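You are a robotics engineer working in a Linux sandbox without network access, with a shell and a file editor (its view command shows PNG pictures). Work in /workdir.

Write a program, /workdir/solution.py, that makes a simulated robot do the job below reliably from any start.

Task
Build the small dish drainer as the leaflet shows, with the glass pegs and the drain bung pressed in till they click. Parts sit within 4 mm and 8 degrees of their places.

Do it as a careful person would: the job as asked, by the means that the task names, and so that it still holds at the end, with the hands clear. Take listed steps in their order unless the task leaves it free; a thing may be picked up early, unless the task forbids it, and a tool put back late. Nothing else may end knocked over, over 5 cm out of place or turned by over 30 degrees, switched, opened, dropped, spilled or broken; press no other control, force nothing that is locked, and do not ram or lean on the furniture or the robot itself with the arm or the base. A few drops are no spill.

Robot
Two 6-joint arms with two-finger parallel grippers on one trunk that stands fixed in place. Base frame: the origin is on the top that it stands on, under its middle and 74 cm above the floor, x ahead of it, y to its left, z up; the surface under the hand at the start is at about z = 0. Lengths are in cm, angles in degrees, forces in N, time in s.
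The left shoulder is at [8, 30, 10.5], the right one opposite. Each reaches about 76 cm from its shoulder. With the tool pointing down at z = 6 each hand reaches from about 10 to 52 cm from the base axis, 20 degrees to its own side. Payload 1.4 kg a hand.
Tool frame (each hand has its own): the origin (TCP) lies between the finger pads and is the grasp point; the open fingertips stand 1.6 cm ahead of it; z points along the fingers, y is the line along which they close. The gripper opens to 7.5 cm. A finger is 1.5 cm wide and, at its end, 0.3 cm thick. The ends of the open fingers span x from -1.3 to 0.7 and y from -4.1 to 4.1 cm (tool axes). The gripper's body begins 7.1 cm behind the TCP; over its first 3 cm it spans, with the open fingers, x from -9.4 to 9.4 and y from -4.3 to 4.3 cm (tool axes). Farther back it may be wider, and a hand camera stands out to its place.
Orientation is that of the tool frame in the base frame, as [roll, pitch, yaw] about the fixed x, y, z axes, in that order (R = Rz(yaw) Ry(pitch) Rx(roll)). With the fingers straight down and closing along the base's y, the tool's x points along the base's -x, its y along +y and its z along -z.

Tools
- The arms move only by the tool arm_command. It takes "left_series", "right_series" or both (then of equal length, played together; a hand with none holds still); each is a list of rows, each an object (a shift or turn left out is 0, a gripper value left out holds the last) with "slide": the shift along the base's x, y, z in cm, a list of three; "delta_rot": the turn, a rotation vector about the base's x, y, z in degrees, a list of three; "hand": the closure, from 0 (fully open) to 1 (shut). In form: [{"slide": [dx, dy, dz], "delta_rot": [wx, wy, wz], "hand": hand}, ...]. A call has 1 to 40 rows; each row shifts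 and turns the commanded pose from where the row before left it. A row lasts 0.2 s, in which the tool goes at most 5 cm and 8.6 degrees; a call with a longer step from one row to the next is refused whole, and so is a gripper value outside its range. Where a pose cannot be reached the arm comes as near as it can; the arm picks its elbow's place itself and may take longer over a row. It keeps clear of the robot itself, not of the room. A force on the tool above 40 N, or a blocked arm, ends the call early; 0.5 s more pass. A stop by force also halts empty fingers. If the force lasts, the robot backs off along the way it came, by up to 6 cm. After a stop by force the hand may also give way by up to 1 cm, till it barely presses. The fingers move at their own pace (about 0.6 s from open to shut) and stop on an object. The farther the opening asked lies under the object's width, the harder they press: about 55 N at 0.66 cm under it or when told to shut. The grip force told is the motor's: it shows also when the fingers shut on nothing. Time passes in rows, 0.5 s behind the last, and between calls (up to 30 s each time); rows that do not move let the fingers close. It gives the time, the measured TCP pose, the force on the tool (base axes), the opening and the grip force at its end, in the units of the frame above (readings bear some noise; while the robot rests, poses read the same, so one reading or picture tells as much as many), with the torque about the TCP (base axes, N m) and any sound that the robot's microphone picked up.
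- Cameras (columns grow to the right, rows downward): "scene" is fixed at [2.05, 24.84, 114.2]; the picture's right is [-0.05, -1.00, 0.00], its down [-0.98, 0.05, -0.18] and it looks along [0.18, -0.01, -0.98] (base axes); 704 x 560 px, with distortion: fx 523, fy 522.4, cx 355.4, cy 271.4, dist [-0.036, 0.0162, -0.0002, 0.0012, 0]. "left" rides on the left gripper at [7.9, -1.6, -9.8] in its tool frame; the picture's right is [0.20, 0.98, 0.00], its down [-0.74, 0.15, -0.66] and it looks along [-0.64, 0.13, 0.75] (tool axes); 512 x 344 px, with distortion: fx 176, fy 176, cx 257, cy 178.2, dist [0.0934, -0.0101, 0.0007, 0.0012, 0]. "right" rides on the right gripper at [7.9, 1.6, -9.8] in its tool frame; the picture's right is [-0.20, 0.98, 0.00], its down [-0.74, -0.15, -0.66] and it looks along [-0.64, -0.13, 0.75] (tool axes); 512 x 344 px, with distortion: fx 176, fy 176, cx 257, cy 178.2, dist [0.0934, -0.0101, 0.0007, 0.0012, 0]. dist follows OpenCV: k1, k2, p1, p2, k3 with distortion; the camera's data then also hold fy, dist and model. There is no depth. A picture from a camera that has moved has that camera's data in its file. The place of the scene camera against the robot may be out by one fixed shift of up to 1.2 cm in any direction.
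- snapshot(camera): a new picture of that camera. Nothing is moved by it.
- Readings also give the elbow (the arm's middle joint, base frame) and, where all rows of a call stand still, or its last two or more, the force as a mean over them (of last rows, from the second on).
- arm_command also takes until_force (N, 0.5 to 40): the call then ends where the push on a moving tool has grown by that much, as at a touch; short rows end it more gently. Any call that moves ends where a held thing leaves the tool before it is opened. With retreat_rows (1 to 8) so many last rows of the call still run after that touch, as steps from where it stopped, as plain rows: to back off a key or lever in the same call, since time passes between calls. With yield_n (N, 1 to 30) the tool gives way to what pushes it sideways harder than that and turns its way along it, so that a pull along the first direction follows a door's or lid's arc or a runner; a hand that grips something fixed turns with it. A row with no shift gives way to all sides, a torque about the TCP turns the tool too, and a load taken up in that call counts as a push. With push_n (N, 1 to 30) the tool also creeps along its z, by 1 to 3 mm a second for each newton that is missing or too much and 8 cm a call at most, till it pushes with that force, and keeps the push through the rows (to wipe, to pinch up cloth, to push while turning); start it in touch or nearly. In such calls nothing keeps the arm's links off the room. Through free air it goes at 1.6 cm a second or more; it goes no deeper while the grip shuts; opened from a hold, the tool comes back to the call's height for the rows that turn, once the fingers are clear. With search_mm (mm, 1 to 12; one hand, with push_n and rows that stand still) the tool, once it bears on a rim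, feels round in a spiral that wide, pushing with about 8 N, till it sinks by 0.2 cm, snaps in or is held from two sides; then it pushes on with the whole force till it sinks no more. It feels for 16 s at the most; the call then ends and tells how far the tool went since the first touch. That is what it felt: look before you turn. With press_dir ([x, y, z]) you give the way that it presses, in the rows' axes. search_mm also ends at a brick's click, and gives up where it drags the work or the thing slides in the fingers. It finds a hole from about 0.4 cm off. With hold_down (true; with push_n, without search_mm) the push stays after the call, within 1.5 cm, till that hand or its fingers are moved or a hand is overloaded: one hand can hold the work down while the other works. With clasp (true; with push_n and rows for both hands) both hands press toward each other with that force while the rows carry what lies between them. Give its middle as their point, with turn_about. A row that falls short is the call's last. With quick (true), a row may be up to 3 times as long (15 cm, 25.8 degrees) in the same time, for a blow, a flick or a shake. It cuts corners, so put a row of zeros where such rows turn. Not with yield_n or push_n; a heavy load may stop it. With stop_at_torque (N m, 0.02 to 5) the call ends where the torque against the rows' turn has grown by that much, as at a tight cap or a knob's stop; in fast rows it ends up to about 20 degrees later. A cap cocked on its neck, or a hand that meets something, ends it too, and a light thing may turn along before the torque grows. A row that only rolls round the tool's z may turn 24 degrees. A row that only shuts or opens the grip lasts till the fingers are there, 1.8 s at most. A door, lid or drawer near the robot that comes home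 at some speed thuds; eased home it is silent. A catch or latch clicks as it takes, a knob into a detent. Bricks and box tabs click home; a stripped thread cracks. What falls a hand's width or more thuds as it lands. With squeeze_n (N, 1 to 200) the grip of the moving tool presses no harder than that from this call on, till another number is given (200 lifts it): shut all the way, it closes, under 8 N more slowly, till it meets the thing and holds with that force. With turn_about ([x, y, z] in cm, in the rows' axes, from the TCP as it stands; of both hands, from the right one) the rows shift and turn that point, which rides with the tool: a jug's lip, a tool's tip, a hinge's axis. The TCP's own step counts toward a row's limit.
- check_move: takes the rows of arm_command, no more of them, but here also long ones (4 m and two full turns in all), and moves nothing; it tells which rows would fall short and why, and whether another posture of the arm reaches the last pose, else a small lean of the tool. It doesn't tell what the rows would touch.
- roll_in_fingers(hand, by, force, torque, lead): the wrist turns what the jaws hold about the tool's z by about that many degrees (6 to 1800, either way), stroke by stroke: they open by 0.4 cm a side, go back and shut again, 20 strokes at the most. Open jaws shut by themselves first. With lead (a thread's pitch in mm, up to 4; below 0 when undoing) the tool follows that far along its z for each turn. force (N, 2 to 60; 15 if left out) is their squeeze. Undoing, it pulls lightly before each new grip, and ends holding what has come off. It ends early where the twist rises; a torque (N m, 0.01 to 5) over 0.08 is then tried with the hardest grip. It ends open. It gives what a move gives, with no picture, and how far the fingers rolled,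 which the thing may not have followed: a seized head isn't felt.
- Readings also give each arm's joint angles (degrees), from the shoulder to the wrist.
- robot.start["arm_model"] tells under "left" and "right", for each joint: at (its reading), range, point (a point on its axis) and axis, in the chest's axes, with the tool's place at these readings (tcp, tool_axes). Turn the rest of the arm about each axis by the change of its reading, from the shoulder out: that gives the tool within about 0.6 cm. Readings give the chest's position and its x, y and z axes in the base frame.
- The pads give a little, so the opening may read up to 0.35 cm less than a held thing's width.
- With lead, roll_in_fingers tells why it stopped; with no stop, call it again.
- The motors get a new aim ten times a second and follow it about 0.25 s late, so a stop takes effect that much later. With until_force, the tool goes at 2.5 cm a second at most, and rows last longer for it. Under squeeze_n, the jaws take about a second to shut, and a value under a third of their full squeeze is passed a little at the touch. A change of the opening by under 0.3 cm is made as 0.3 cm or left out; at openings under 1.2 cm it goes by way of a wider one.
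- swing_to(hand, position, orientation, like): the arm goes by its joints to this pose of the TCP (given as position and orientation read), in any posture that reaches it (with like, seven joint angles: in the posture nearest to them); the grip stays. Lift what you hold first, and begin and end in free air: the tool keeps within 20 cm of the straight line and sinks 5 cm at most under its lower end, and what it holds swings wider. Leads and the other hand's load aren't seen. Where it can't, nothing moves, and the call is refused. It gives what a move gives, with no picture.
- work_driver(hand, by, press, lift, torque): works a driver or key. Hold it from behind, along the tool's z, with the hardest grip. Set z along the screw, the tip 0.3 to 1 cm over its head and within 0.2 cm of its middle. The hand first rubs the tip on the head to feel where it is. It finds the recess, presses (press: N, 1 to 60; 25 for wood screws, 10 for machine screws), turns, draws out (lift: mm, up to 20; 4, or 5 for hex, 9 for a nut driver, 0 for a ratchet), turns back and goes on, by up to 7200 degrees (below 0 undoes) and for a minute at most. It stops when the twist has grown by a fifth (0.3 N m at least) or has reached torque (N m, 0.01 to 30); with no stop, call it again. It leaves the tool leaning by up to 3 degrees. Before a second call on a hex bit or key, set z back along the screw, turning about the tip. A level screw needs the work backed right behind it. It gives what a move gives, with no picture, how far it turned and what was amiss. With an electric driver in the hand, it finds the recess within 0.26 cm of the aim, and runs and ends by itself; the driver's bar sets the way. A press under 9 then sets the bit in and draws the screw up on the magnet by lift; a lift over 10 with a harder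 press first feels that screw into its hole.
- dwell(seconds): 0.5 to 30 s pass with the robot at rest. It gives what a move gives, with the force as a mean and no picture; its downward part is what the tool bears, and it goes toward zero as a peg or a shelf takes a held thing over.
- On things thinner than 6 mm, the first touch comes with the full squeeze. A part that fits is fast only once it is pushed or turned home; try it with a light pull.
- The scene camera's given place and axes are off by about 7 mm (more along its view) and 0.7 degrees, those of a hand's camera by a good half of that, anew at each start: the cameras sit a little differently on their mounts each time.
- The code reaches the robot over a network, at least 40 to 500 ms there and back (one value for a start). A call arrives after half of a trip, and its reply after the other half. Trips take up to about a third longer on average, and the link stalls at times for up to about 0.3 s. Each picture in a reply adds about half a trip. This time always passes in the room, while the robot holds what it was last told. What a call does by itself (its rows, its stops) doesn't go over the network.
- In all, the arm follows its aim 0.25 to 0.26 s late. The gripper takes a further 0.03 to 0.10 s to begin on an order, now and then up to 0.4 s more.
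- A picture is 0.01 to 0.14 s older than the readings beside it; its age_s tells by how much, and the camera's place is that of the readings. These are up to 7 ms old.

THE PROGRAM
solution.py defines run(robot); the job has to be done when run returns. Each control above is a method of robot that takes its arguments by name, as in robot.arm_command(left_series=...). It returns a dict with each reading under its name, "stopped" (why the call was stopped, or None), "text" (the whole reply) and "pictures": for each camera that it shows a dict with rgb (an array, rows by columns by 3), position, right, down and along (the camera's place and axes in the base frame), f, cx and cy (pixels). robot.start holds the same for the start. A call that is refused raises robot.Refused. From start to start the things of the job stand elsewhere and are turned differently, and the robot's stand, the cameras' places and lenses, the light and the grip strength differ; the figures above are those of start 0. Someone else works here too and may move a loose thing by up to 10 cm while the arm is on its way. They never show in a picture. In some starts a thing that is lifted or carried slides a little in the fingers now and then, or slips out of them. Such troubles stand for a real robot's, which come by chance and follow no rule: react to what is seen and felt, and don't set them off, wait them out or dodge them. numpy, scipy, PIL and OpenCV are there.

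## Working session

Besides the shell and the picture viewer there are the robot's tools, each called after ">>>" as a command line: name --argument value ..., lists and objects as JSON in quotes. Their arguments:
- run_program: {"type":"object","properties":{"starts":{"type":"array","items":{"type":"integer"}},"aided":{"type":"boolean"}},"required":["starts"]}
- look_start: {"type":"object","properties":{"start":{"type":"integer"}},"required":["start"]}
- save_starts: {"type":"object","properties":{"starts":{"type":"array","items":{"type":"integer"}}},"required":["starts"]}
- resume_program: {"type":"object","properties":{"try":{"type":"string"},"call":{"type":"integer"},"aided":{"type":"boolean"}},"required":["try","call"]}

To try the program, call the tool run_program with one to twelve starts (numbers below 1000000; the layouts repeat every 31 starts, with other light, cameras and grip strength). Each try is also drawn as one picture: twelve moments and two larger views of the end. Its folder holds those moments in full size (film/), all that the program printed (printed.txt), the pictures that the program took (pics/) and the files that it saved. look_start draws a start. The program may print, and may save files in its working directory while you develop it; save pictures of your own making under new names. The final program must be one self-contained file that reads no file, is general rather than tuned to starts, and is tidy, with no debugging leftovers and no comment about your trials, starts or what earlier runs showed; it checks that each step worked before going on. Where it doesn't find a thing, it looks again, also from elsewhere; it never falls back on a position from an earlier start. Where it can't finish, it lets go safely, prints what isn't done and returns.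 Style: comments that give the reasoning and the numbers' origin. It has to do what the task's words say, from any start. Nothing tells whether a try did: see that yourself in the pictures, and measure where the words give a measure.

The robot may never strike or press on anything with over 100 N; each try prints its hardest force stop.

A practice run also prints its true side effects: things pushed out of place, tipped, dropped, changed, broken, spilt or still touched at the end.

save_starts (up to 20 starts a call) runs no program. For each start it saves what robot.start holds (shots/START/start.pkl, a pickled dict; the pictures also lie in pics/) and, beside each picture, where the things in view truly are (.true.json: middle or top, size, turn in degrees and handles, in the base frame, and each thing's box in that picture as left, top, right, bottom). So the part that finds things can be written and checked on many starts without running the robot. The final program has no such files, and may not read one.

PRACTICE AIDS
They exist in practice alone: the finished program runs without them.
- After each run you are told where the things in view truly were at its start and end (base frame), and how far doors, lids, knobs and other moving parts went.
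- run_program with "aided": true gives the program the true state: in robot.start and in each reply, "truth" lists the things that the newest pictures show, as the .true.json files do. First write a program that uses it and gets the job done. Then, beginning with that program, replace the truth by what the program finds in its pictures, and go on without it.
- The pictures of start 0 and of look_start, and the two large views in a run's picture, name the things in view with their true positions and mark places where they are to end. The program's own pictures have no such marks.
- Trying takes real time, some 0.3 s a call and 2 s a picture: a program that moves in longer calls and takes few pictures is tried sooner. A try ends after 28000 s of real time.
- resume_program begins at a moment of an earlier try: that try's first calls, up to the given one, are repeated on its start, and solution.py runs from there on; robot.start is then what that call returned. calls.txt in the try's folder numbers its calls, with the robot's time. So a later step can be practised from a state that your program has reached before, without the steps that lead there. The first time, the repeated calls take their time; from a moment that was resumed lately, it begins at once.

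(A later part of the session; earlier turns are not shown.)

View /workdir/v/m0.png

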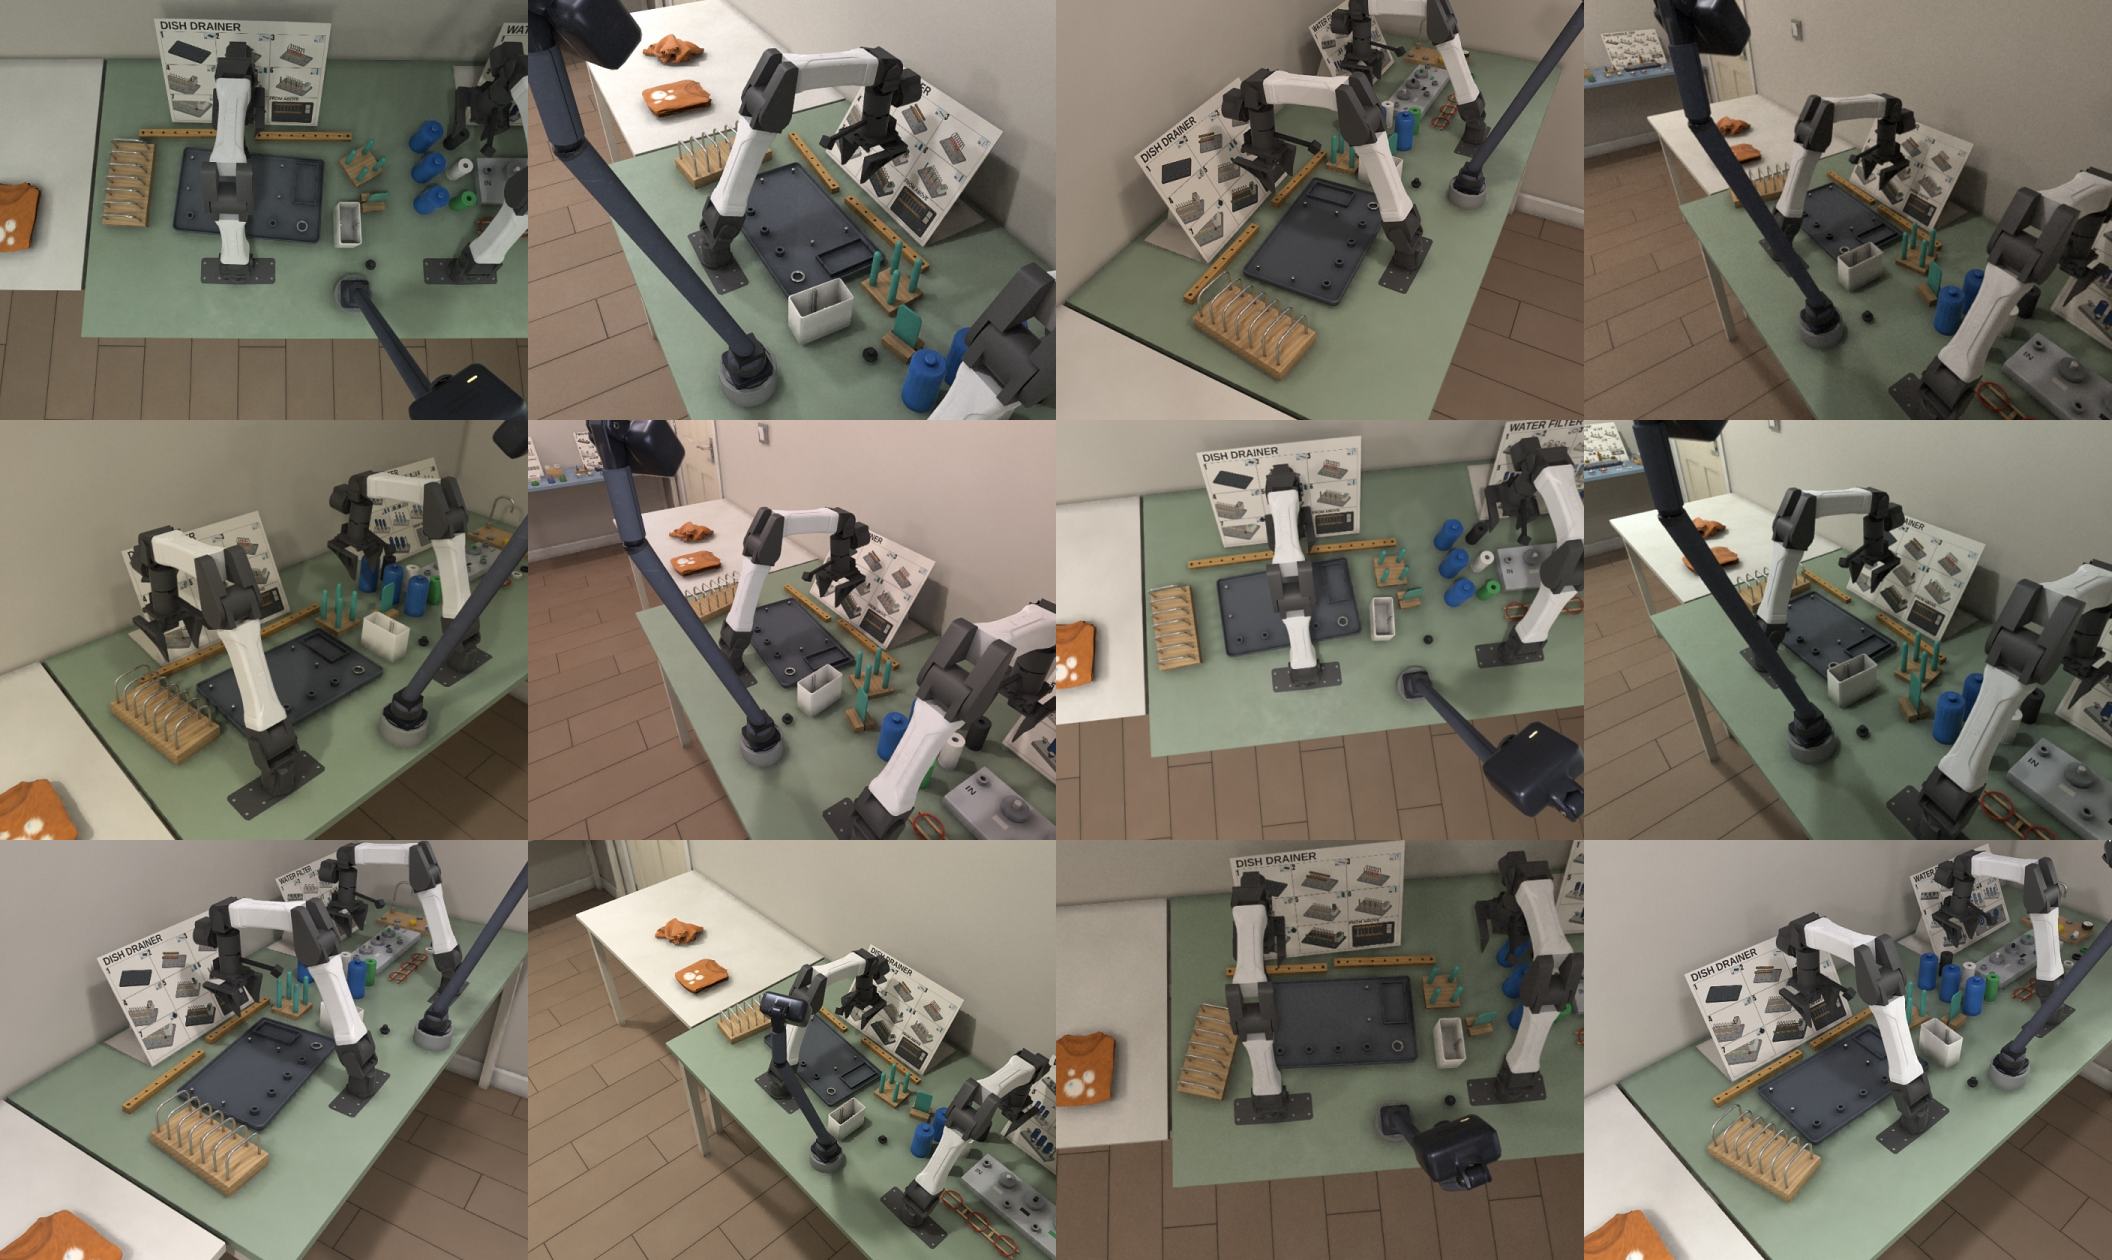

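```bash
cd /workdir; cat > solution.py <<'EOF'
import numpy as np, pickle, time
from scipy.spatial.transform import Rotation as Rot
def RM(rpy): return Rot.from_euler('xyz',rpy,degrees=True).as_matrix()
def down(yaw=0,pitch=0):
    return Rot.from_euler('z',yaw,degrees=True).as_matrix()@Rot.from_euler('y',-pitch,degrees=True).as_matrix()@np.diag([-1.,1,-1])
def run(robot):
    print([a for a in dir(robot) if not a.startswith('_')])
    st=robot.start
    print(st.get('truth'))
    cur={'p':np.array(st['left_position']),'R':RM(st['left_orientation'])}
    log=[]
    def go(p,R):
        d=np.array(p)-cur['p']; w=Rot.from_matrix(R@cur['R'].T).as_rotvec(degrees=True)
        n=int(max(np.linalg.norm(d)/3,np.linalg.norm(w)/7))+1
        r=robot.arm_command(left_series=[{'slide':list(d/n),'delta_rot':list(w/n)}]*n)
        cur['p']=np.array(p,float);cur['R']=R
        print(p,r['text'],list(r['pictures']))
        return r
    def snap(c='left'):
        t=time.time()
        r=robot.snapshot(camera=c)
        print(r['text'],list(r),time.time()-t)
        log.append(r)
    go([36,30,25],down(0,20)); snap()
    go([42,45,22],down(0,25)); snap()
    go([42,35,22],down(0,25)); snap()
    go([42,25,22],down(0,25)); snap()
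    go([44,25,14],down(0,15)); snap()
    go([44,36,14],down(0,15)); snap()
    go([44,47,14],down(0,15)); snap()
    go([30,30,22],down(0,-20)); snap()
    go([25,55,22],down(50,0)); snap()
    go([30,30,22],down(0,0)); 
    go([28,10,22],down(-45,0)); snap(); snap('scene')
    pickle.dump(log,open('log.pkl','wb'))
EOF
```

```text
(no output)
```

>>> run_program --starts '[0]' --aided true

```text
start 0: the program ran to its end; ended at 20 s after 22 calls; force stops 0; side effects: none; picture: runs/004_start0/film.png
truly, at the start (base frame, cm): drainer base middle [27.6, 30.6, 1.2], turned -89.0 degrees; drainer rail middle [44.0, 48.0, 0.9], turned -90.0 degrees; drainer rail middle [44.0, 17.0, 0.9], turned -90.0 degrees; plate hoop middle [18.6, 64.1, 5.1], turned 10.0 degrees; plate hoop middle [21.9, 64.6, 5.1], turned 10.0 degrees; plate hoop middle [25.3, 65.2, 5.1], turned 10.0 degrees; plate hoop middle [28.6, 65.8, 5.1], turned 10.0 degrees; plate hoop middle [32.0, 66.4, 5.1], turned 10.0 degrees; plate hoop middle [35.3, 67.0, 5.1], turned 10.0 degrees; plate hoop middle [38.7, 67.6, 5.1], turned 10.0 degrees; cutlery cup middle [23.1, 4.7, 4.3], turned -87.0 degrees; cup divider middle [24.5, -6.0, 5.7], turned -69.0 degrees; glass peg middle [33.7, 6.1, 5.6], turned -96.0 degrees; glass peg middle [39.3, 5.5, 5.6], turned -96.0 degrees; glass peg middle [33.2, 0.5, 5.6], turned -96.0 degrees; glass peg middle [38.8, 0.0, 5.6], turned -96.0 degrees
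truly, at the end (base frame, cm): drainer base middle [27.6, 30.6, 1.2], turned -89.0 degrees; drainer rail middle [44.0, 48.0, 0.9], turned -90.0 degrees; drainer rail middle [44.0, 17.0, 0.9], turned -90.0 degrees; plate hoop middle [18.6, 64.1, 5.1], turned 10.0 degrees; plate hoop middle [21.9, 64.6, 5.1], turned 10.0 degrees; plate hoop middle [25.3, 65.2, 5.1], turned 10.0 degrees; plate hoop middle [28.6, 65.8, 5.1], turned 10.0 degrees; plate hoop middle [32.0, 66.4, 5.1], turned 10.0 degrees; plate hoop middle [35.3, 67.0, 5.1], turned 10.0 degrees; plate hoop middle [38.7, 67.6, 5.1], turned 10.0 degrees; cutlery cup middle [23.1, 4.7, 4.3], turned -87.0 degrees; cup divider middle [24.5, -6.0, 5.7], turned -69.0 degrees; glass peg middle [33.7, 6.1, 5.6], turned -96.0 degrees; glass peg middle [39.3, 5.5, 5.6], turned -96.0 degrees; glass peg middle [33.2, 0.5, 5.6], turned -96.0 degrees; glass peg middle [38.8, 0.0, 5.6], turned -96.0 degrees
55, 22] t: 14.8
left_position: [33.94, 66.31, 16.48]
left_orientation: [179.1, 23.1, -130.8]
left_contact_force: [-2.4, -2.7, -1.8]
left_torque: [-0.03, 0.07, -0.01]
left_opening: 7.5
left_gripper_force: 0.0
left_joint angles: [-52.2, 33.1, 0.0, 52.9, 70.9, 89.7, -2.8]
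left_elbow: [16.1, 43.0, 32.62]
right_position: [39.92, -29.7, 13.04]
right_orientation: [179.6, 0.4, 179.5]
right_contact_force: [0.1, 0.2, -0.5]
right_torque: [0.01, -0.01, 0.02]
right_opening: 7.5
right_gripper_force: 0.1
right_joint angles: [0.2, 24.8, 0.0, 72.9, 81.9, 89.6, 0.7]
right_elbow: [19.11, -29.9, 34.49]
left joints allow a turn about the tool's z of: [120.0, -120.0]
chest position: [-0.0, -0.0, 10.49]
chest axes: [[1.0, 0.0, 0.0], [0.0, 1.0, 0.0], [0.0, 0.0, 1.0]] []
taken ['stopped', 'text', 'taken', 'truth', 'pictures'] 0.7086777687072754
[30, 30, 22] t: 17.3
left_position: [39.24, 41.49, 16.58]
left_orientation: [179.9, 23.5, -179.2]
left_contact_force: [2.3, 0.4, 1.2]
left_torque: [0.06, 0.02, 0.04]
left_opening: 7.5
left_gripper_force: 0.0
left_joint angles: [-20.4, 6.4, 0.0, 88.9, 62.4, 82.4, -18.1]
left_elbow: [10.71, 31.7, 36.69]
right_position: [39.92, -29.71, 13.04]
right_orientation: [179.6, 0.4, 179.5]
right_contact_force: [0.5, -0.3, -1.5]
right_torque: [-0.02, -0.02, -0.01]
right_opening: 7.5
right_gripper_force: 0.0
right_joint angles: [0.2, 24.8, 0.0, 72.9, 81.9, 89.6, 0.7]
right_elbow: [19.11, -29.9, 34.49]
left joints allow a turn about the tool's z of: [100.0, -140.0]
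chest position: [-0.0, -0.0, 10.49]
chest axes: [[1.0, 0.0, 0.0], [0.0, 1.0, 0.0], [0.0, 0.0, 1.0]] []
[28, 10, 22] t: 19.3
left_position: [37.58, 21.42, 16.63]
left_orientation: [179.7, 23.7, 135.8]
left_contact_force: [-1.4, 0.2, -1.4]
left_torque: [0.02, 0.0, 0.02]
left_opening: 7.5
left_gripper_force: 0.1
left_joint angles: [12.9, 1.7, 0.0, 93.7, 63.8, 78.2, -29.1]
left_elbow: [8.69, 29.41, 36.9]
right_position: [39.92, -29.71, 13.03]
right_orientation: [179.6, 0.4, 179.5]
right_contact_force: [0.5, 0.8, -0.1]
right_torque: [0.0, -0.02, -0.02]
right_opening: 7.5
right_gripper_force: 0.1
right_joint angles: [0.2, 24.8, 0.0, 72.9, 81.9, 89.6, 0.7]
right_elbow: [19.11, -29.9, 34.49]
left joints allow a turn about the tool's z of: [90.0, -160.0]
chest position: [-0.0, -0.0, 10.49]
chest axes: [[1.0, 0.0, 0.0], [0.0, 1.0, 0.0], [0.0, 0.0, 1.0]] []
taken ['stopped', 'text', 'taken', 'truth', 'pictures'] 0.5095417499542236
taken ['stopped', 'text', 'taken', 'truth', 'pictures'] 0.7252726554870605
```

```bash
cd /workdir/runs/004_start0; ls . pics film; cat calls.txt; grep -v -E '^(right_|chest|left_torque|left_open|left_grip|left_elbow)' printed.txt | cut -c1-600 | head -90
```

```text
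.:
calls.txt
film
film.png
log.pkl
pics
printed.txt
solution.py

film:
00_0s.png
01_0s.png
02_5s.png
03_5s.png
04_11s.png
05_11s.png
06_17s.png
07_17s.png
08_20s.png
09_20s.png
10_20s.png
11_20s.png

pics:
000_left.json
000_left.png
000_right.json
000_right.png
000_scene.json
000_scene.png
002_left.json
002_left.png
004_left.json
004_left.png
006_left.json
006_left.png
009_left.json
009_left.png
011_left.json
011_left.png
013_left.json
013_left.png
016_left.json
016_left.png
018_left.json
018_left.png
020_left.json
020_left.png
024_left.json
024_left.png
025_scene.json
025_scene.png
1 1.6 s arm_command
2 1.6 s snapshot
3 3.5 s arm_command
4 3.5 s snapshot
5 5.0 s arm_command
6 5.0 s snapshot
7 6.5 s arm_command
8 6.5 s snapshot
9 7.8 s arm_command
10 7.9 s snapshot
11 9.3 s arm_command
12 9.4 s snapshot
13 10.8 s arm_command
14 10.9 s snapshot
15 12.1 s arm_command
16 12.2 s snapshot
17 14.8 s arm_command
18 14.9 s snapshot
19 17.3 s arm_command
20 19.3 s arm_command
21 19.4 s snapshot
22 19.5 s snapshot
['Refused', 'start']
[{'name': 'drainer base', 'centre': [27.6, 30.6, 1.2], 'size': [40.0, 24.0, 2.3], 'yaw': -89.0, 'tilt': 0, 'foot_top_z': [0.0, 2.3]}, {'name': 'drainer rail', 'centre': [44.0, 48.0, 0.9], 'size': [27.4, 2.2, 1.8], 'yaw': -90.0, 'tilt': 0, 'foot_top_z': [0.0, 1.8]}, {'name': 'drainer rail', 'centre': [44.0, 17.0, 0.9], 'size': [27.4, 2.2, 1.8], 'yaw': -90.0, 'tilt': 0, 'foot_top_z': [0.0, 1.8]}, {'name': 'plate hoop', 'centre': [18.6, 64.1, 5.1], 'size': [0.6, 9.8, 9.4], 'yaw': 10.0, 'tilt': 0, 'foot_top_z': [0.4, 9.8]}, {'name': 'plate hoop', 'centre': [21.9, 64.6, 5.1], 'size': [0.6, 9.8, 9.4
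[36, 30, 25] t: 1.6
left_position: [36.31, 29.85, 24.72]
left_orientation: [-179.4, 20.4, -179.6]
left_contact_force: [-0.1, 1.0, -1.5]
left_joint angles: [0.0, 4.0, 0.0, 71.5, 84.1, 89.5, 0.4]
left joints allow a turn about the tool's z of: [120.0, -120.0]
taken ['stopped', 'text', 'taken', 'truth', 'pictures'] 0.4904794692993164
[42, 45, 22] t: 3.5
left_position: [41.69, 44.85, 22.13]
left_orientation: [179.6, 24.1, -179.0]
left_contact_force: [-2.6, -1.0, -2.1]
left_joint angles: [-24.0, 18.1, 0.0, 61.5, 77.9, 81.2, -21.2]
left joints allow a turn about the tool's z of: [90.0, -140.0]
taken ['stopped', 'text', 'taken', 'truth', 'pictures'] 0.4591708183288574
[42, 35, 22] t: 5.0
left_position: [41.66, 34.55, 22.06]
left_orientation: [-179.5, 24.4, 179.0]
left_contact_force: [2.5, 0.1, 1.7]
left_joint angles: [-8.3, 10.2, 0.0, 71.9, 73.8, 85.7, -8.4]
left joints allow a turn about the tool's z of: [110.0, -130.0]
taken ['stopped', 'text', 'taken', 'truth', 'pictures'] 0.44498372077941895
[42, 25, 22] t: 6.5
left_position: [41.73, 24.87, 22.15]
left_orientation: [-179.6, 24.8, 179.0]
left_contact_force: [-2.9, 0.9, -1.5]
left_joint angles: [8.6, 10.0, 0.0, 72.1, 73.2, 92.8, 6.9]
left joints allow a turn about the tool's z of: [130.0, -110.0]
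taken ['stopped', 'text', 'taken', 'truth', 'pictures'] 0.4702134132385254
[44, 25, 14] t: 7.8
left_position: [43.56, 25.01, 14.19]
left_orientation: [179.5, 14.6, -179.9]
left_contact_force: [-0.4, -0.3, 0.5]
left_joint angles: [7.8, 20.2, 0.0, 76.0, 69.3, 92.5, 7.6]
left joints allow a turn about the tool's z of: [130.0, -110.0]
taken ['stopped', 'text', 'taken', 'truth', 'pictures'] 0.45293664932250977
[44, 36, 14] t: 9.3
left_position: [43.79, 36.01, 14.06]
left_orientation: [179.6, 14.9, -178.9]
left_contact_force: [-2.6, -0.5, -1.6]
left_joint angles: [-8.9, 20.7, 0.0, 75.8, 68.8, 88.4, -7.5]
left joints allow a turn about the tool's z of: [110.0, -130.0]
taken ['stopped', 'text', 'taken', 'truth', 'pictures'] 0.49443721771240234
[44, 47, 14] t: 10.8
left_position: [43.86, 46.96, 14.15]
left_orientation: [179.3, 15.3, -179.1]
left_contact_force: [-3.3, -1.2, -1.2]
left_joint angles: [-23.9, 28.6, 0.0, 64.1, 72.9, 84.7, -22.3]
left joints allow a turn about the tool's z of: [90.0, -140.0]
taken ['stopped', 'text', 'taken', 'truth', 'pictures'] 0.7079954147338867
[30, 30, 22] t: 12.1
left_position: [39.62, 41.13, 16.28]
left_orientation: [-179.5, 4.2, 179.2]
left_contact_force: [0.6, 1.7, 0.0]
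left_joint angles: [-16.9, 26.0, 0.0, 63.3, 86.9, 88.3, -17.7]
left hand out of reach, approached as far as the arm can: row 3 (row 3: joint 4 at its end (1 is at the shoulder); short by 1.0 cm and 2.0 degrees)
left joints allow a turn about the tool's z of: [100.0, -140.0]
taken ['stopped', 'text', 'taken', 'truth', 'pictures'] 0.4622068405151367
[25, 55, 22] t: 14.8
left_position: [33.94, 66.31, 16.48]
left_orientation: [179.1, 23.1, -130.8]
left_contact_force: [-2.4, -2.7, -1.8]
left_joint angles: [-52.2, 33.1, 0.0, 52.9, 70.9, 89.7, -2.8]
left joints allow a turn about the tool's z of: [120.0, -120.0]
taken ['stopped', 'text', 'taken', 'truth', 'pictures'] 0.7086777687072754
[30, 30, 22] t: 17.3
left_position: [39.24, 41.49, 16.58]
left_orientation: [179.9, 23.5, -179.2]
left_contact_force: [2.3, 0.4, 1.2]
left_joint angles: [-20.4, 6.4, 0.0, 88.9, 62.4, 82.4, -18.1]
left joints allow a turn about the tool's z of: [100.0, -140.0]
[28, 10, 22] t: 19.3
left_position: [37.58, 21.42, 16.63]
left_orientation: [179.7, 23.7, 135.8]
left_contact_force: [-1.4, 0.2, -1.4]
left_joint angles: [12.9, 1.7, 0.0, 93.7, 63.8, 78.2, -29.1]
left joints allow a turn about the tool's z of: [90.0, -160.0]
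taken ['stopped', 'text', 'taken', 'truth', 'pictures'] 0.5095417499542236
taken ['stopped', 'text', 'taken', 'truth', 'pictures'] 0.7252726554870605
```

View /workdir/runs/004_start0/film.png

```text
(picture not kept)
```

```bash
cd /workdir; cat > mont.py <<'EOF'
import sys,cv2,numpy as np
def mont(files,out,cols=2,scale=2.0,rot=True,gamma=0.8,crop=None):
    ims=[]
    for f in files:
        im=cv2.imread(f) if isinstance(f,str) else f
        if crop: im=im[crop[1]:crop[3],crop[0]:crop[2]]
        if rot: im=im[::-1,::-1]
        im=(255*(im/255.)**gamma).astype(np.uint8)
        im=cv2.resize(im,None,fx=scale,fy=scale,interpolation=cv2.INTER_CUBIC)
        if isinstance(f,str): cv2.putText(im,f.split('/')[-1],(4,14),0,0.45,(0,255,255),1)
        ims.append(im)
    h=max(i.shape[0] for i in ims);w=max(i.shape[1] for i in ims)
    ims=[cv2.copyMakeBorder(i,0,h-i.shape[0],0,w-i.shape[1],0) for i in ims]
    while len(ims)%cols: ims.append(np.zeros_like(ims[0]))
    cv2.imwrite(out,np.vstack([np.hstack(ims[i:i+cols]) for i in range(0,len(ims),cols)]))
if __name__=='__main__':
    mont(sys.argv[4:],'v/m.png',int(sys.argv[1]),float(sys.argv[2]),sys.argv[3]=='r')
EOF
P=runs/004_start0/pics; python3 mont.py 2 1.9 r $P/004_left.png $P/009_left.png $P/011_left.png $P/016_left.png
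```

```text
(no output)
```

View /workdir/v/m.png

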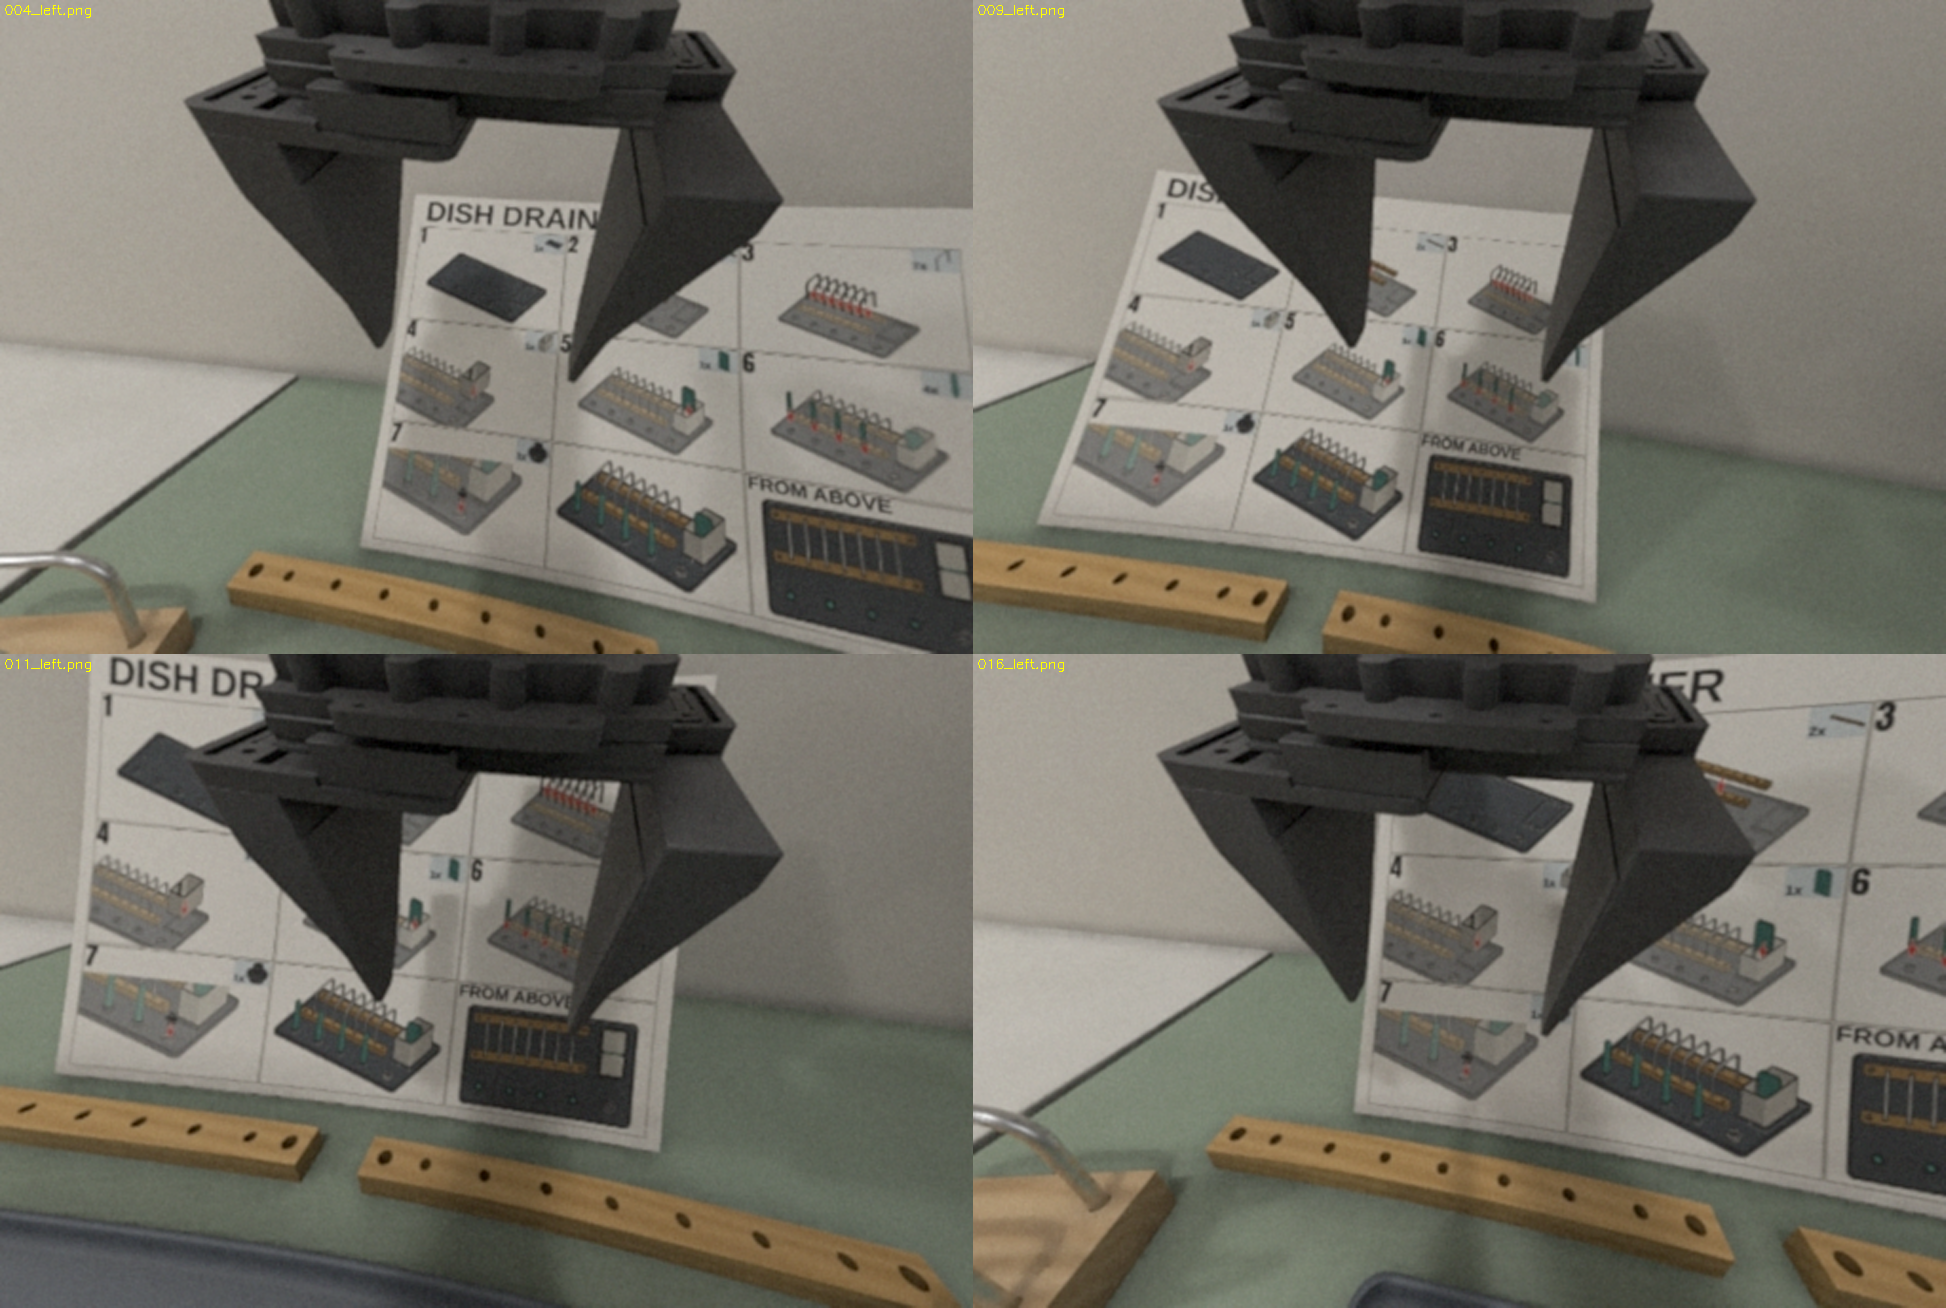

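```bash
cd /workdir; cat > kin.py <<'EOF'
import numpy as np, pickle
from scipy.spatial.transform import Rotation as Rot
def rv(v): return Rot.from_rotvec(v).as_matrix()
def RM(rpy): return Rot.from_euler('xyz',rpy,degrees=True).as_matrix()
def Rz(a): return Rot.from_euler('z',a,degrees=True).as_matrix()
def Ry(a): return Rot.from_euler('y',a,degrees=True).as_matrix()
def Rx(a): return Rot.from_euler('x',a,degrees=True).as_matrix()
def down(yaw=0,pitch=0): return Rz(yaw)@Ry(-pitch)@np.diag([-1.,1,-1])
class Kin:
    def __init__(s,start,side):
        m=start['arm_model'][side]; k=[0,1,3,4,5,6]
        s.at=np.array(m['at'])[k]; s.rng=np.array(m['range'])[k]
        c=np.array(start['chest position'])
        s.pt=np.array(m['point'])[k]+c; s.ax=np.array(m['axis'])[k]; s.ax/=np.linalg.norm(s.ax,axis=1)[:,None]
        s.p0=np.array(m['tcp'])+c; s.R0=Rot.from_matrix(np.array(m['tool_axes']).T).as_matrix()
    def fk(s,q,jac=False):
        R=np.eye(3);t=np.zeros(3);P=[];A=[]
        for i in range(6):
            P.append(R@s.pt[i]+t);A.append(R@s.ax[i])
            Q=rv(s.ax[i]*np.radians(q[i]-s.at[i]))
            t=t+R@(s.pt[i]-Q@s.pt[i]);R=R@Q
        p=R@s.p0+t
        if jac:
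            A=np.array(A);P=np.array(P)
            return p,R@s.R0,np.vstack([np.cross(A,p-P).T,A.T]),P
        return p,R@s.R0
    def ik(s,p,R,q=None):
        if q is None:
            q=s.at.copy(); q[0]=np.degrees(np.arctan2(p[1]-s.pt[0][1],p[0]-s.pt[0][0]))*s.ax[0][2]
        q=np.array(q,float)
        for it in range(60):
            p1,R1,J,_=s.fk(q,True)
            e=np.r_[p-p1,Rot.from_matrix(R@R1.T).as_rotvec()*10];J[3:]*=10
            if np.abs(e).max()<1e-3: break
            d=np.degrees(np.linalg.solve(J.T@J+0.05*np.eye(6),J.T@e))
            q+=d*min(1,20/np.abs(d).max())
        return q,np.linalg.norm(e),np.min(np.minimum(q-s.rng[:,0],s.rng[:,1]-q))
if __name__=='__main__':
    st=pickle.load(open('shots/0/start.pkl','rb'));K=Kin(st,'left')
    print(K.fk([-52.2,33.1,52.9,70.9,89.7,-2.8])[0],'33.94, 66.31, 16.48')
    print(K.fk([12.9,1.7,93.7,63.8,78.2,-29.1])[0],'37.58, 21.42, 16.63')
    for yaw,pitch in [(0,0),(90,0),(0,10),(0,20)]:
        print('yaw',yaw,'pitch',pitch,' r:',list(range(8,56,4)))
        for z in [1,3,6,9,12,15,18,21,24,27]:
            o=[]
            for r in range(8,56,4):
                q,e,m=K.ik(np.array([6+r,30,z]),down(yaw,pitch)); o.append('%4d'%m if e<.05 else '   x')
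            print('%3d'%z,''.join(o))
EOF
python3 kin.py; grep -h -o '"name": "drain bung[^}]*}' shots/*/pics/*.true.json | head -3; cat shots/*/pics/*.true.json | grep -o '"name": "[a-z ]*", "centre": [^]]*], "size": [^]]*]' | sed 's/"centre[^]]*],//' | sort | uniq -c
```

```text
[33.98715562 66.28577732 16.47380154] 33.94, 66.31, 16.48
[37.58993174 21.4273691  16.63518293] 37.58, 21.42, 16.63
yaw 0 pitch 0  r: [8, 12, 16, 20, 24, 28, 32, 36, 40, 44, 48, 52]
  1   21  27  35  39  39  36  33  29  23  14   x   x
  3   24  30  33  34  34  32  29  25  19   9   x   x
  6   17  22  25  27  27  25  23  19  12   2   x   x
  9   10  15  18  20  20  19  16  12   5 -11   x   x
 12    3   8  11  13  13  12   9   5  -2   x   x   x
 15   -2   1   4   6   6   5   2  -2 -13   x   x   x
 18   -8  -4  -1   0   0  -1  -4 -11   x   x   x   x
 21  -14 -10  -8  -7  -7  -9 -13 -30   x   x   x   x
 24  -20 -17 -15 -14 -15 -18 -25   x   x   x   x   x
 27  -27 -24 -22 -22 -24 -30   x   x   x   x   x   x
yaw 90 pitch 0  r: [8, 12, 16, 20, 24, 28, 32, 36, 40, 44, 48, 52]
  1   17  22  28  35  38  36  35  33  29  23  15   x
  3   18  25  30  33  34  34  32  29  25  19  10   x
  6   11  17  22  25  27  27  26  23  19  13   2   x
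  9    4  10  15  18  20  20  19  16  12   6  -8   x
 12   -1   4   8  11  13  13  12  10   5  -1   x   x
 15   -7  -1   2   4   6   6   5   3  -1 -12   x   x
 18  -12  -8  -4  -1   0   0  -1  -4 -11   x   x   x
 21  -18 -14 -10  -8  -7  -7  -9 -13 -26   x   x   x
 24  -24 -20 -17 -15 -14 -15 -17 -25   x   x   x   x
 27  -30 -26 -24 -22 -22 -24 -29   x   x   x   x   x
yaw 0 pitch 10  r: [8, 12, 16, 20, 24, 28, 32, 36, 40, 44, 48, 52]
  1   17  22  28  35  43  48  46  43  38  32  24   x
  3   22  26  31  38  43  43  41  38  34  28  19   x
  6   18  25  31  34  36  36  35  32  28  22  11   x
  9   11  18  24  27  29  29  28  26  21  15  -1   x
 12    6  12  17  20  22  22  21  19  14   7   x   x
 15    0   6  10  13  15  15  14  12   7  -4   x   x
 18   -4   0   4   7   8   8   7   4  -2   x   x   x
 21  -10  -5  -1   0   1   1   0  -4   x   x   x   x
 24  -15 -11  -8  -6  -5  -6  -9 -17   x   x   x   x
 27  -22 -18 -15 -13 -13 -15 -21   x   x   x   x   x
yaw 0 pitch 20  r: [8, 12, 16, 20, 24, 28, 32, 36, 40, 44, 48, 52]
  1   14  16  21  27  34  42  51  57  54  49  44  35
  3   18  21  25  30  37  45  54  52  49  45  40  31
  6   18  27  31  36  43  47  47  46  43  39  33  23
  9   13  22  29  34  38  40  40  39  36  33  26  13
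 12    8  16  22  27  31  33  33  32  30  26  18   x
 15    3  10  16  21  24  26  26  25  23  18   8   x
 18    0   5  10  15  17  19  19  18  15   9   x   x
 21   -5   0   4   8  11  12  12  10   6  -4   x   x
 24  -10  -5  -1   2   4   5   4   2  -4   x   x   x
 27  -16 -11  -7  -4  -2  -2  -4  -9   x   x   x   x
"name": "drain bung", "centre": [21.5, -6.1, 1.3], "size": [2.8, 2.8, 2.5], "yaw": -65.0, "tilt": 0, "foot_top_z": [0.0, 2.5]}
"name": "drain bung", "centre": [21.5, -6.1, 1.3], "size": [2.8, 2.8, 2.5], "yaw": -65.0, "tilt": 0, "foot_top_z": [0.0, 2.5]}
"name": "drain bung", "centre": [21.5, -6.1, 1.3], "size": [2.8, 2.8, 2.5], "yaw": -65.0, "tilt": 0, "foot_top_z": [0.0, 2.5], "box": [446, 463, 466, 483]}
      3 "name": "black filter cartridge",  "size": [4.0, 4.0, 8.0]
     90 "name": "cup divider",  "size": [4.9, 0.4, 10.5]
     93 "name": "cutlery cup",  "size": [5.6, 11.0, 8.5]
     24 "name": "drain bung",  "size": [2.8, 2.8, 2.5]
     93 "name": "drainer base",  "size": [40.0, 24.0, 2.3]
    186 "name": "drainer rail",  "size": [27.4, 2.2, 1.8]
    366 "name": "glass peg",  "size": [1.6, 1.6, 10.6]
    630 "name": "plate hoop",  "size": [0.6, 9.8, 9.4]
      3 "name": "white filter cartridge",  "size": [4.0, 4.0, 8.0]
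```

```bash
cd /workdir; python3 -c "
from mont import *
a=cv2.imread('shots/9/pics/000_scene.png')[0:300,60:420]
b=cv2.imread('shots/7/pics/000_scene.png')[60:360,340:700]
c=cv2.imread('shots/9/pics/000_scene.png')[260:560,80:440]
d=cv2.imread('shots/13/pics/000_scene.png')[260:560,260:620]
mont([a,b,c,d],'v/m.png',2,2.4,False,0.7)"
```

```text
(no output)
```

View /workdir/v/m.png

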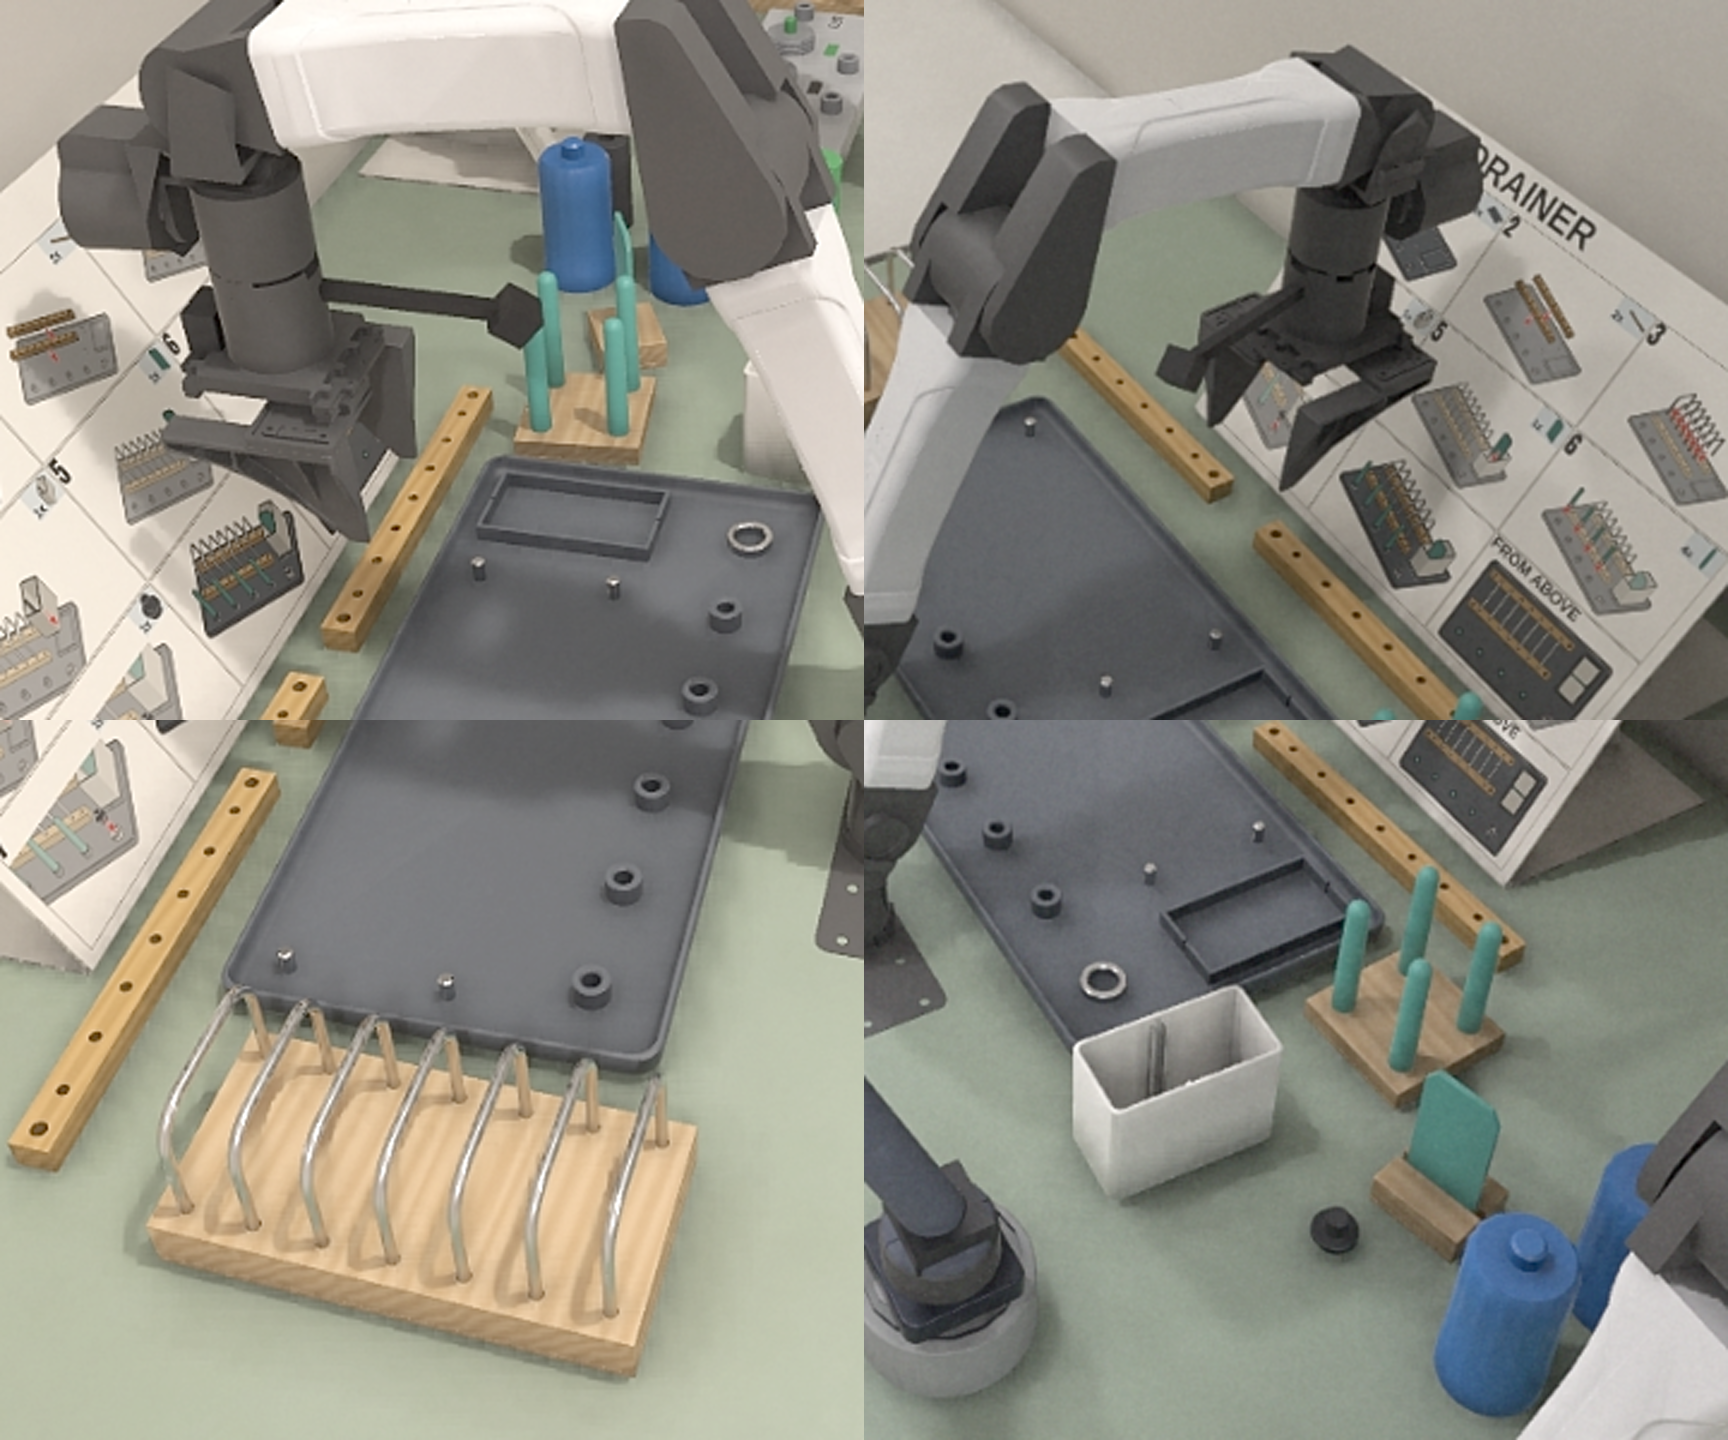

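```bash
cd /workdir; cat > devlib.py <<'EOF'
class Dev:
    def __init__(s,robot,side='left'):
        s.r=robot;s.side=side;st=robot.start
        s.p=np.array(st[side+'_position']);s.R=RM(st[side+'_orientation']);s.log=[];s.last=st
        s.K=Kin(st,side) if 'arm_model' in st else None
    def rows(s,p,R,step=3,turn=7,n=None):
        d=np.array(p)-s.p; w=Rot.from_matrix(R@s.R.T).as_rotvec(degrees=True)
        n=n or int(max(np.linalg.norm(d)/step,np.linalg.norm(w)/turn))+1
        s.p=np.array(p,float);s.R=R
        return [{'slide':list(d/n),'delta_rot':list(w/n)} for i in range(n)]
    def cmd(s,rows,**k):
        r=s.r.arm_command(**{s.side+'_series':rows},**k);s.last=r
        extra=[l for l in r['text'].split('\n') if not l.startswith(('left_','right_','chest','t:','left joints','right joints'))]
        print('t',r['t'],'cmd',s.p.round(2),'got',r[s.side+'_position'],r[s.side+'_orientation'],'F',r[s.side+'_contact_force'],'open',r[s.side+'_opening'],r['stopped'],extra)
        s.log.append(dict(kind='move',cp=s.p.copy(),cR=s.R.copy(),**{k:v for k,v in r.items() if k!='pictures'}))
        return r
    def go(s,p,R,step=3,**k):
        if s.K:
            q,e,m=s.K.ik(np.array(p,float),R)
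            if e>.05 or m<1: print('UNREACHABLE',p,q.round(),e,m); return None
        return s.cmd(s.rows(p,R,step),**k)
    def snap(s,c=None,tag=''):
        r=s.r.snapshot(camera=c or s.side)
        s.log.append(dict(kind='pic',tag=tag,cam=c or s.side,pic=r['pictures'][c or s.side],truth=r.get('truth'),read={k:v for k,v in s.last.items() if k not in('pictures','truth')}))
        return r
    def save(s): pickle.dump(s.log,open('log.pkl','wb'))
EOF
sed '/^if __name__/,$d' kin.py > solution.py; cat devlib.py >> solution.py; cat >> solution.py <<'EOF'
def run(robot):
    d=Dev(robot)
    def v(p,yaw,pitch=0):
        if d.go(p,down(yaw,pitch)): d.snap(tag=str((p,yaw,pitch)))
    v([36,30,16],0); v([28,30,16],0); v([24,30,12],0); v([26,42,8],0); v([36,42,8],0); v([36,30,8],0);v([36,22,8],0); v([26,22,8],0)
    v([22,22,6],0);v([22,35,6],0)
    v([26,30,14],-45);v([28,26,14],-90); v([32,20,7],-90); v([22,19,6],-90);v([28,30,7],-90);v([28,38,10],-90)
    v([28,30,14],0);v([28,30,14],45);v([28,34,14],90);v([32,44,7],90);v([24,44,7],90);v([28,30,8],90);v([28,24,14],90)
    v([28,45,15],90);v([28,58,15],90);v([28,66,14],100);v([20,64,14],100);v([20,64,15],55);v([22,64,15],10);v([30,66,14],10)
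    v([30,50,15],10);v([42,48,8],10);v([42,42,8],45);v([43,48,7],90);v([43,54,6],90);v([40,40,12],45)
    v([36,30,15],0);v([34,14,16],0);v([38,6,15],-20);v([34,6,15],-80);v([24,6,14],-90);v([24,-3,15],-90);v([26,-3,15],-45);v([26,5,14],0);v([22,0,15],0)
    v([18,2,14],-60);v([14,0,8],-90)
    d.snap('scene');d.save()
EOF
```

```text
(no output)
```

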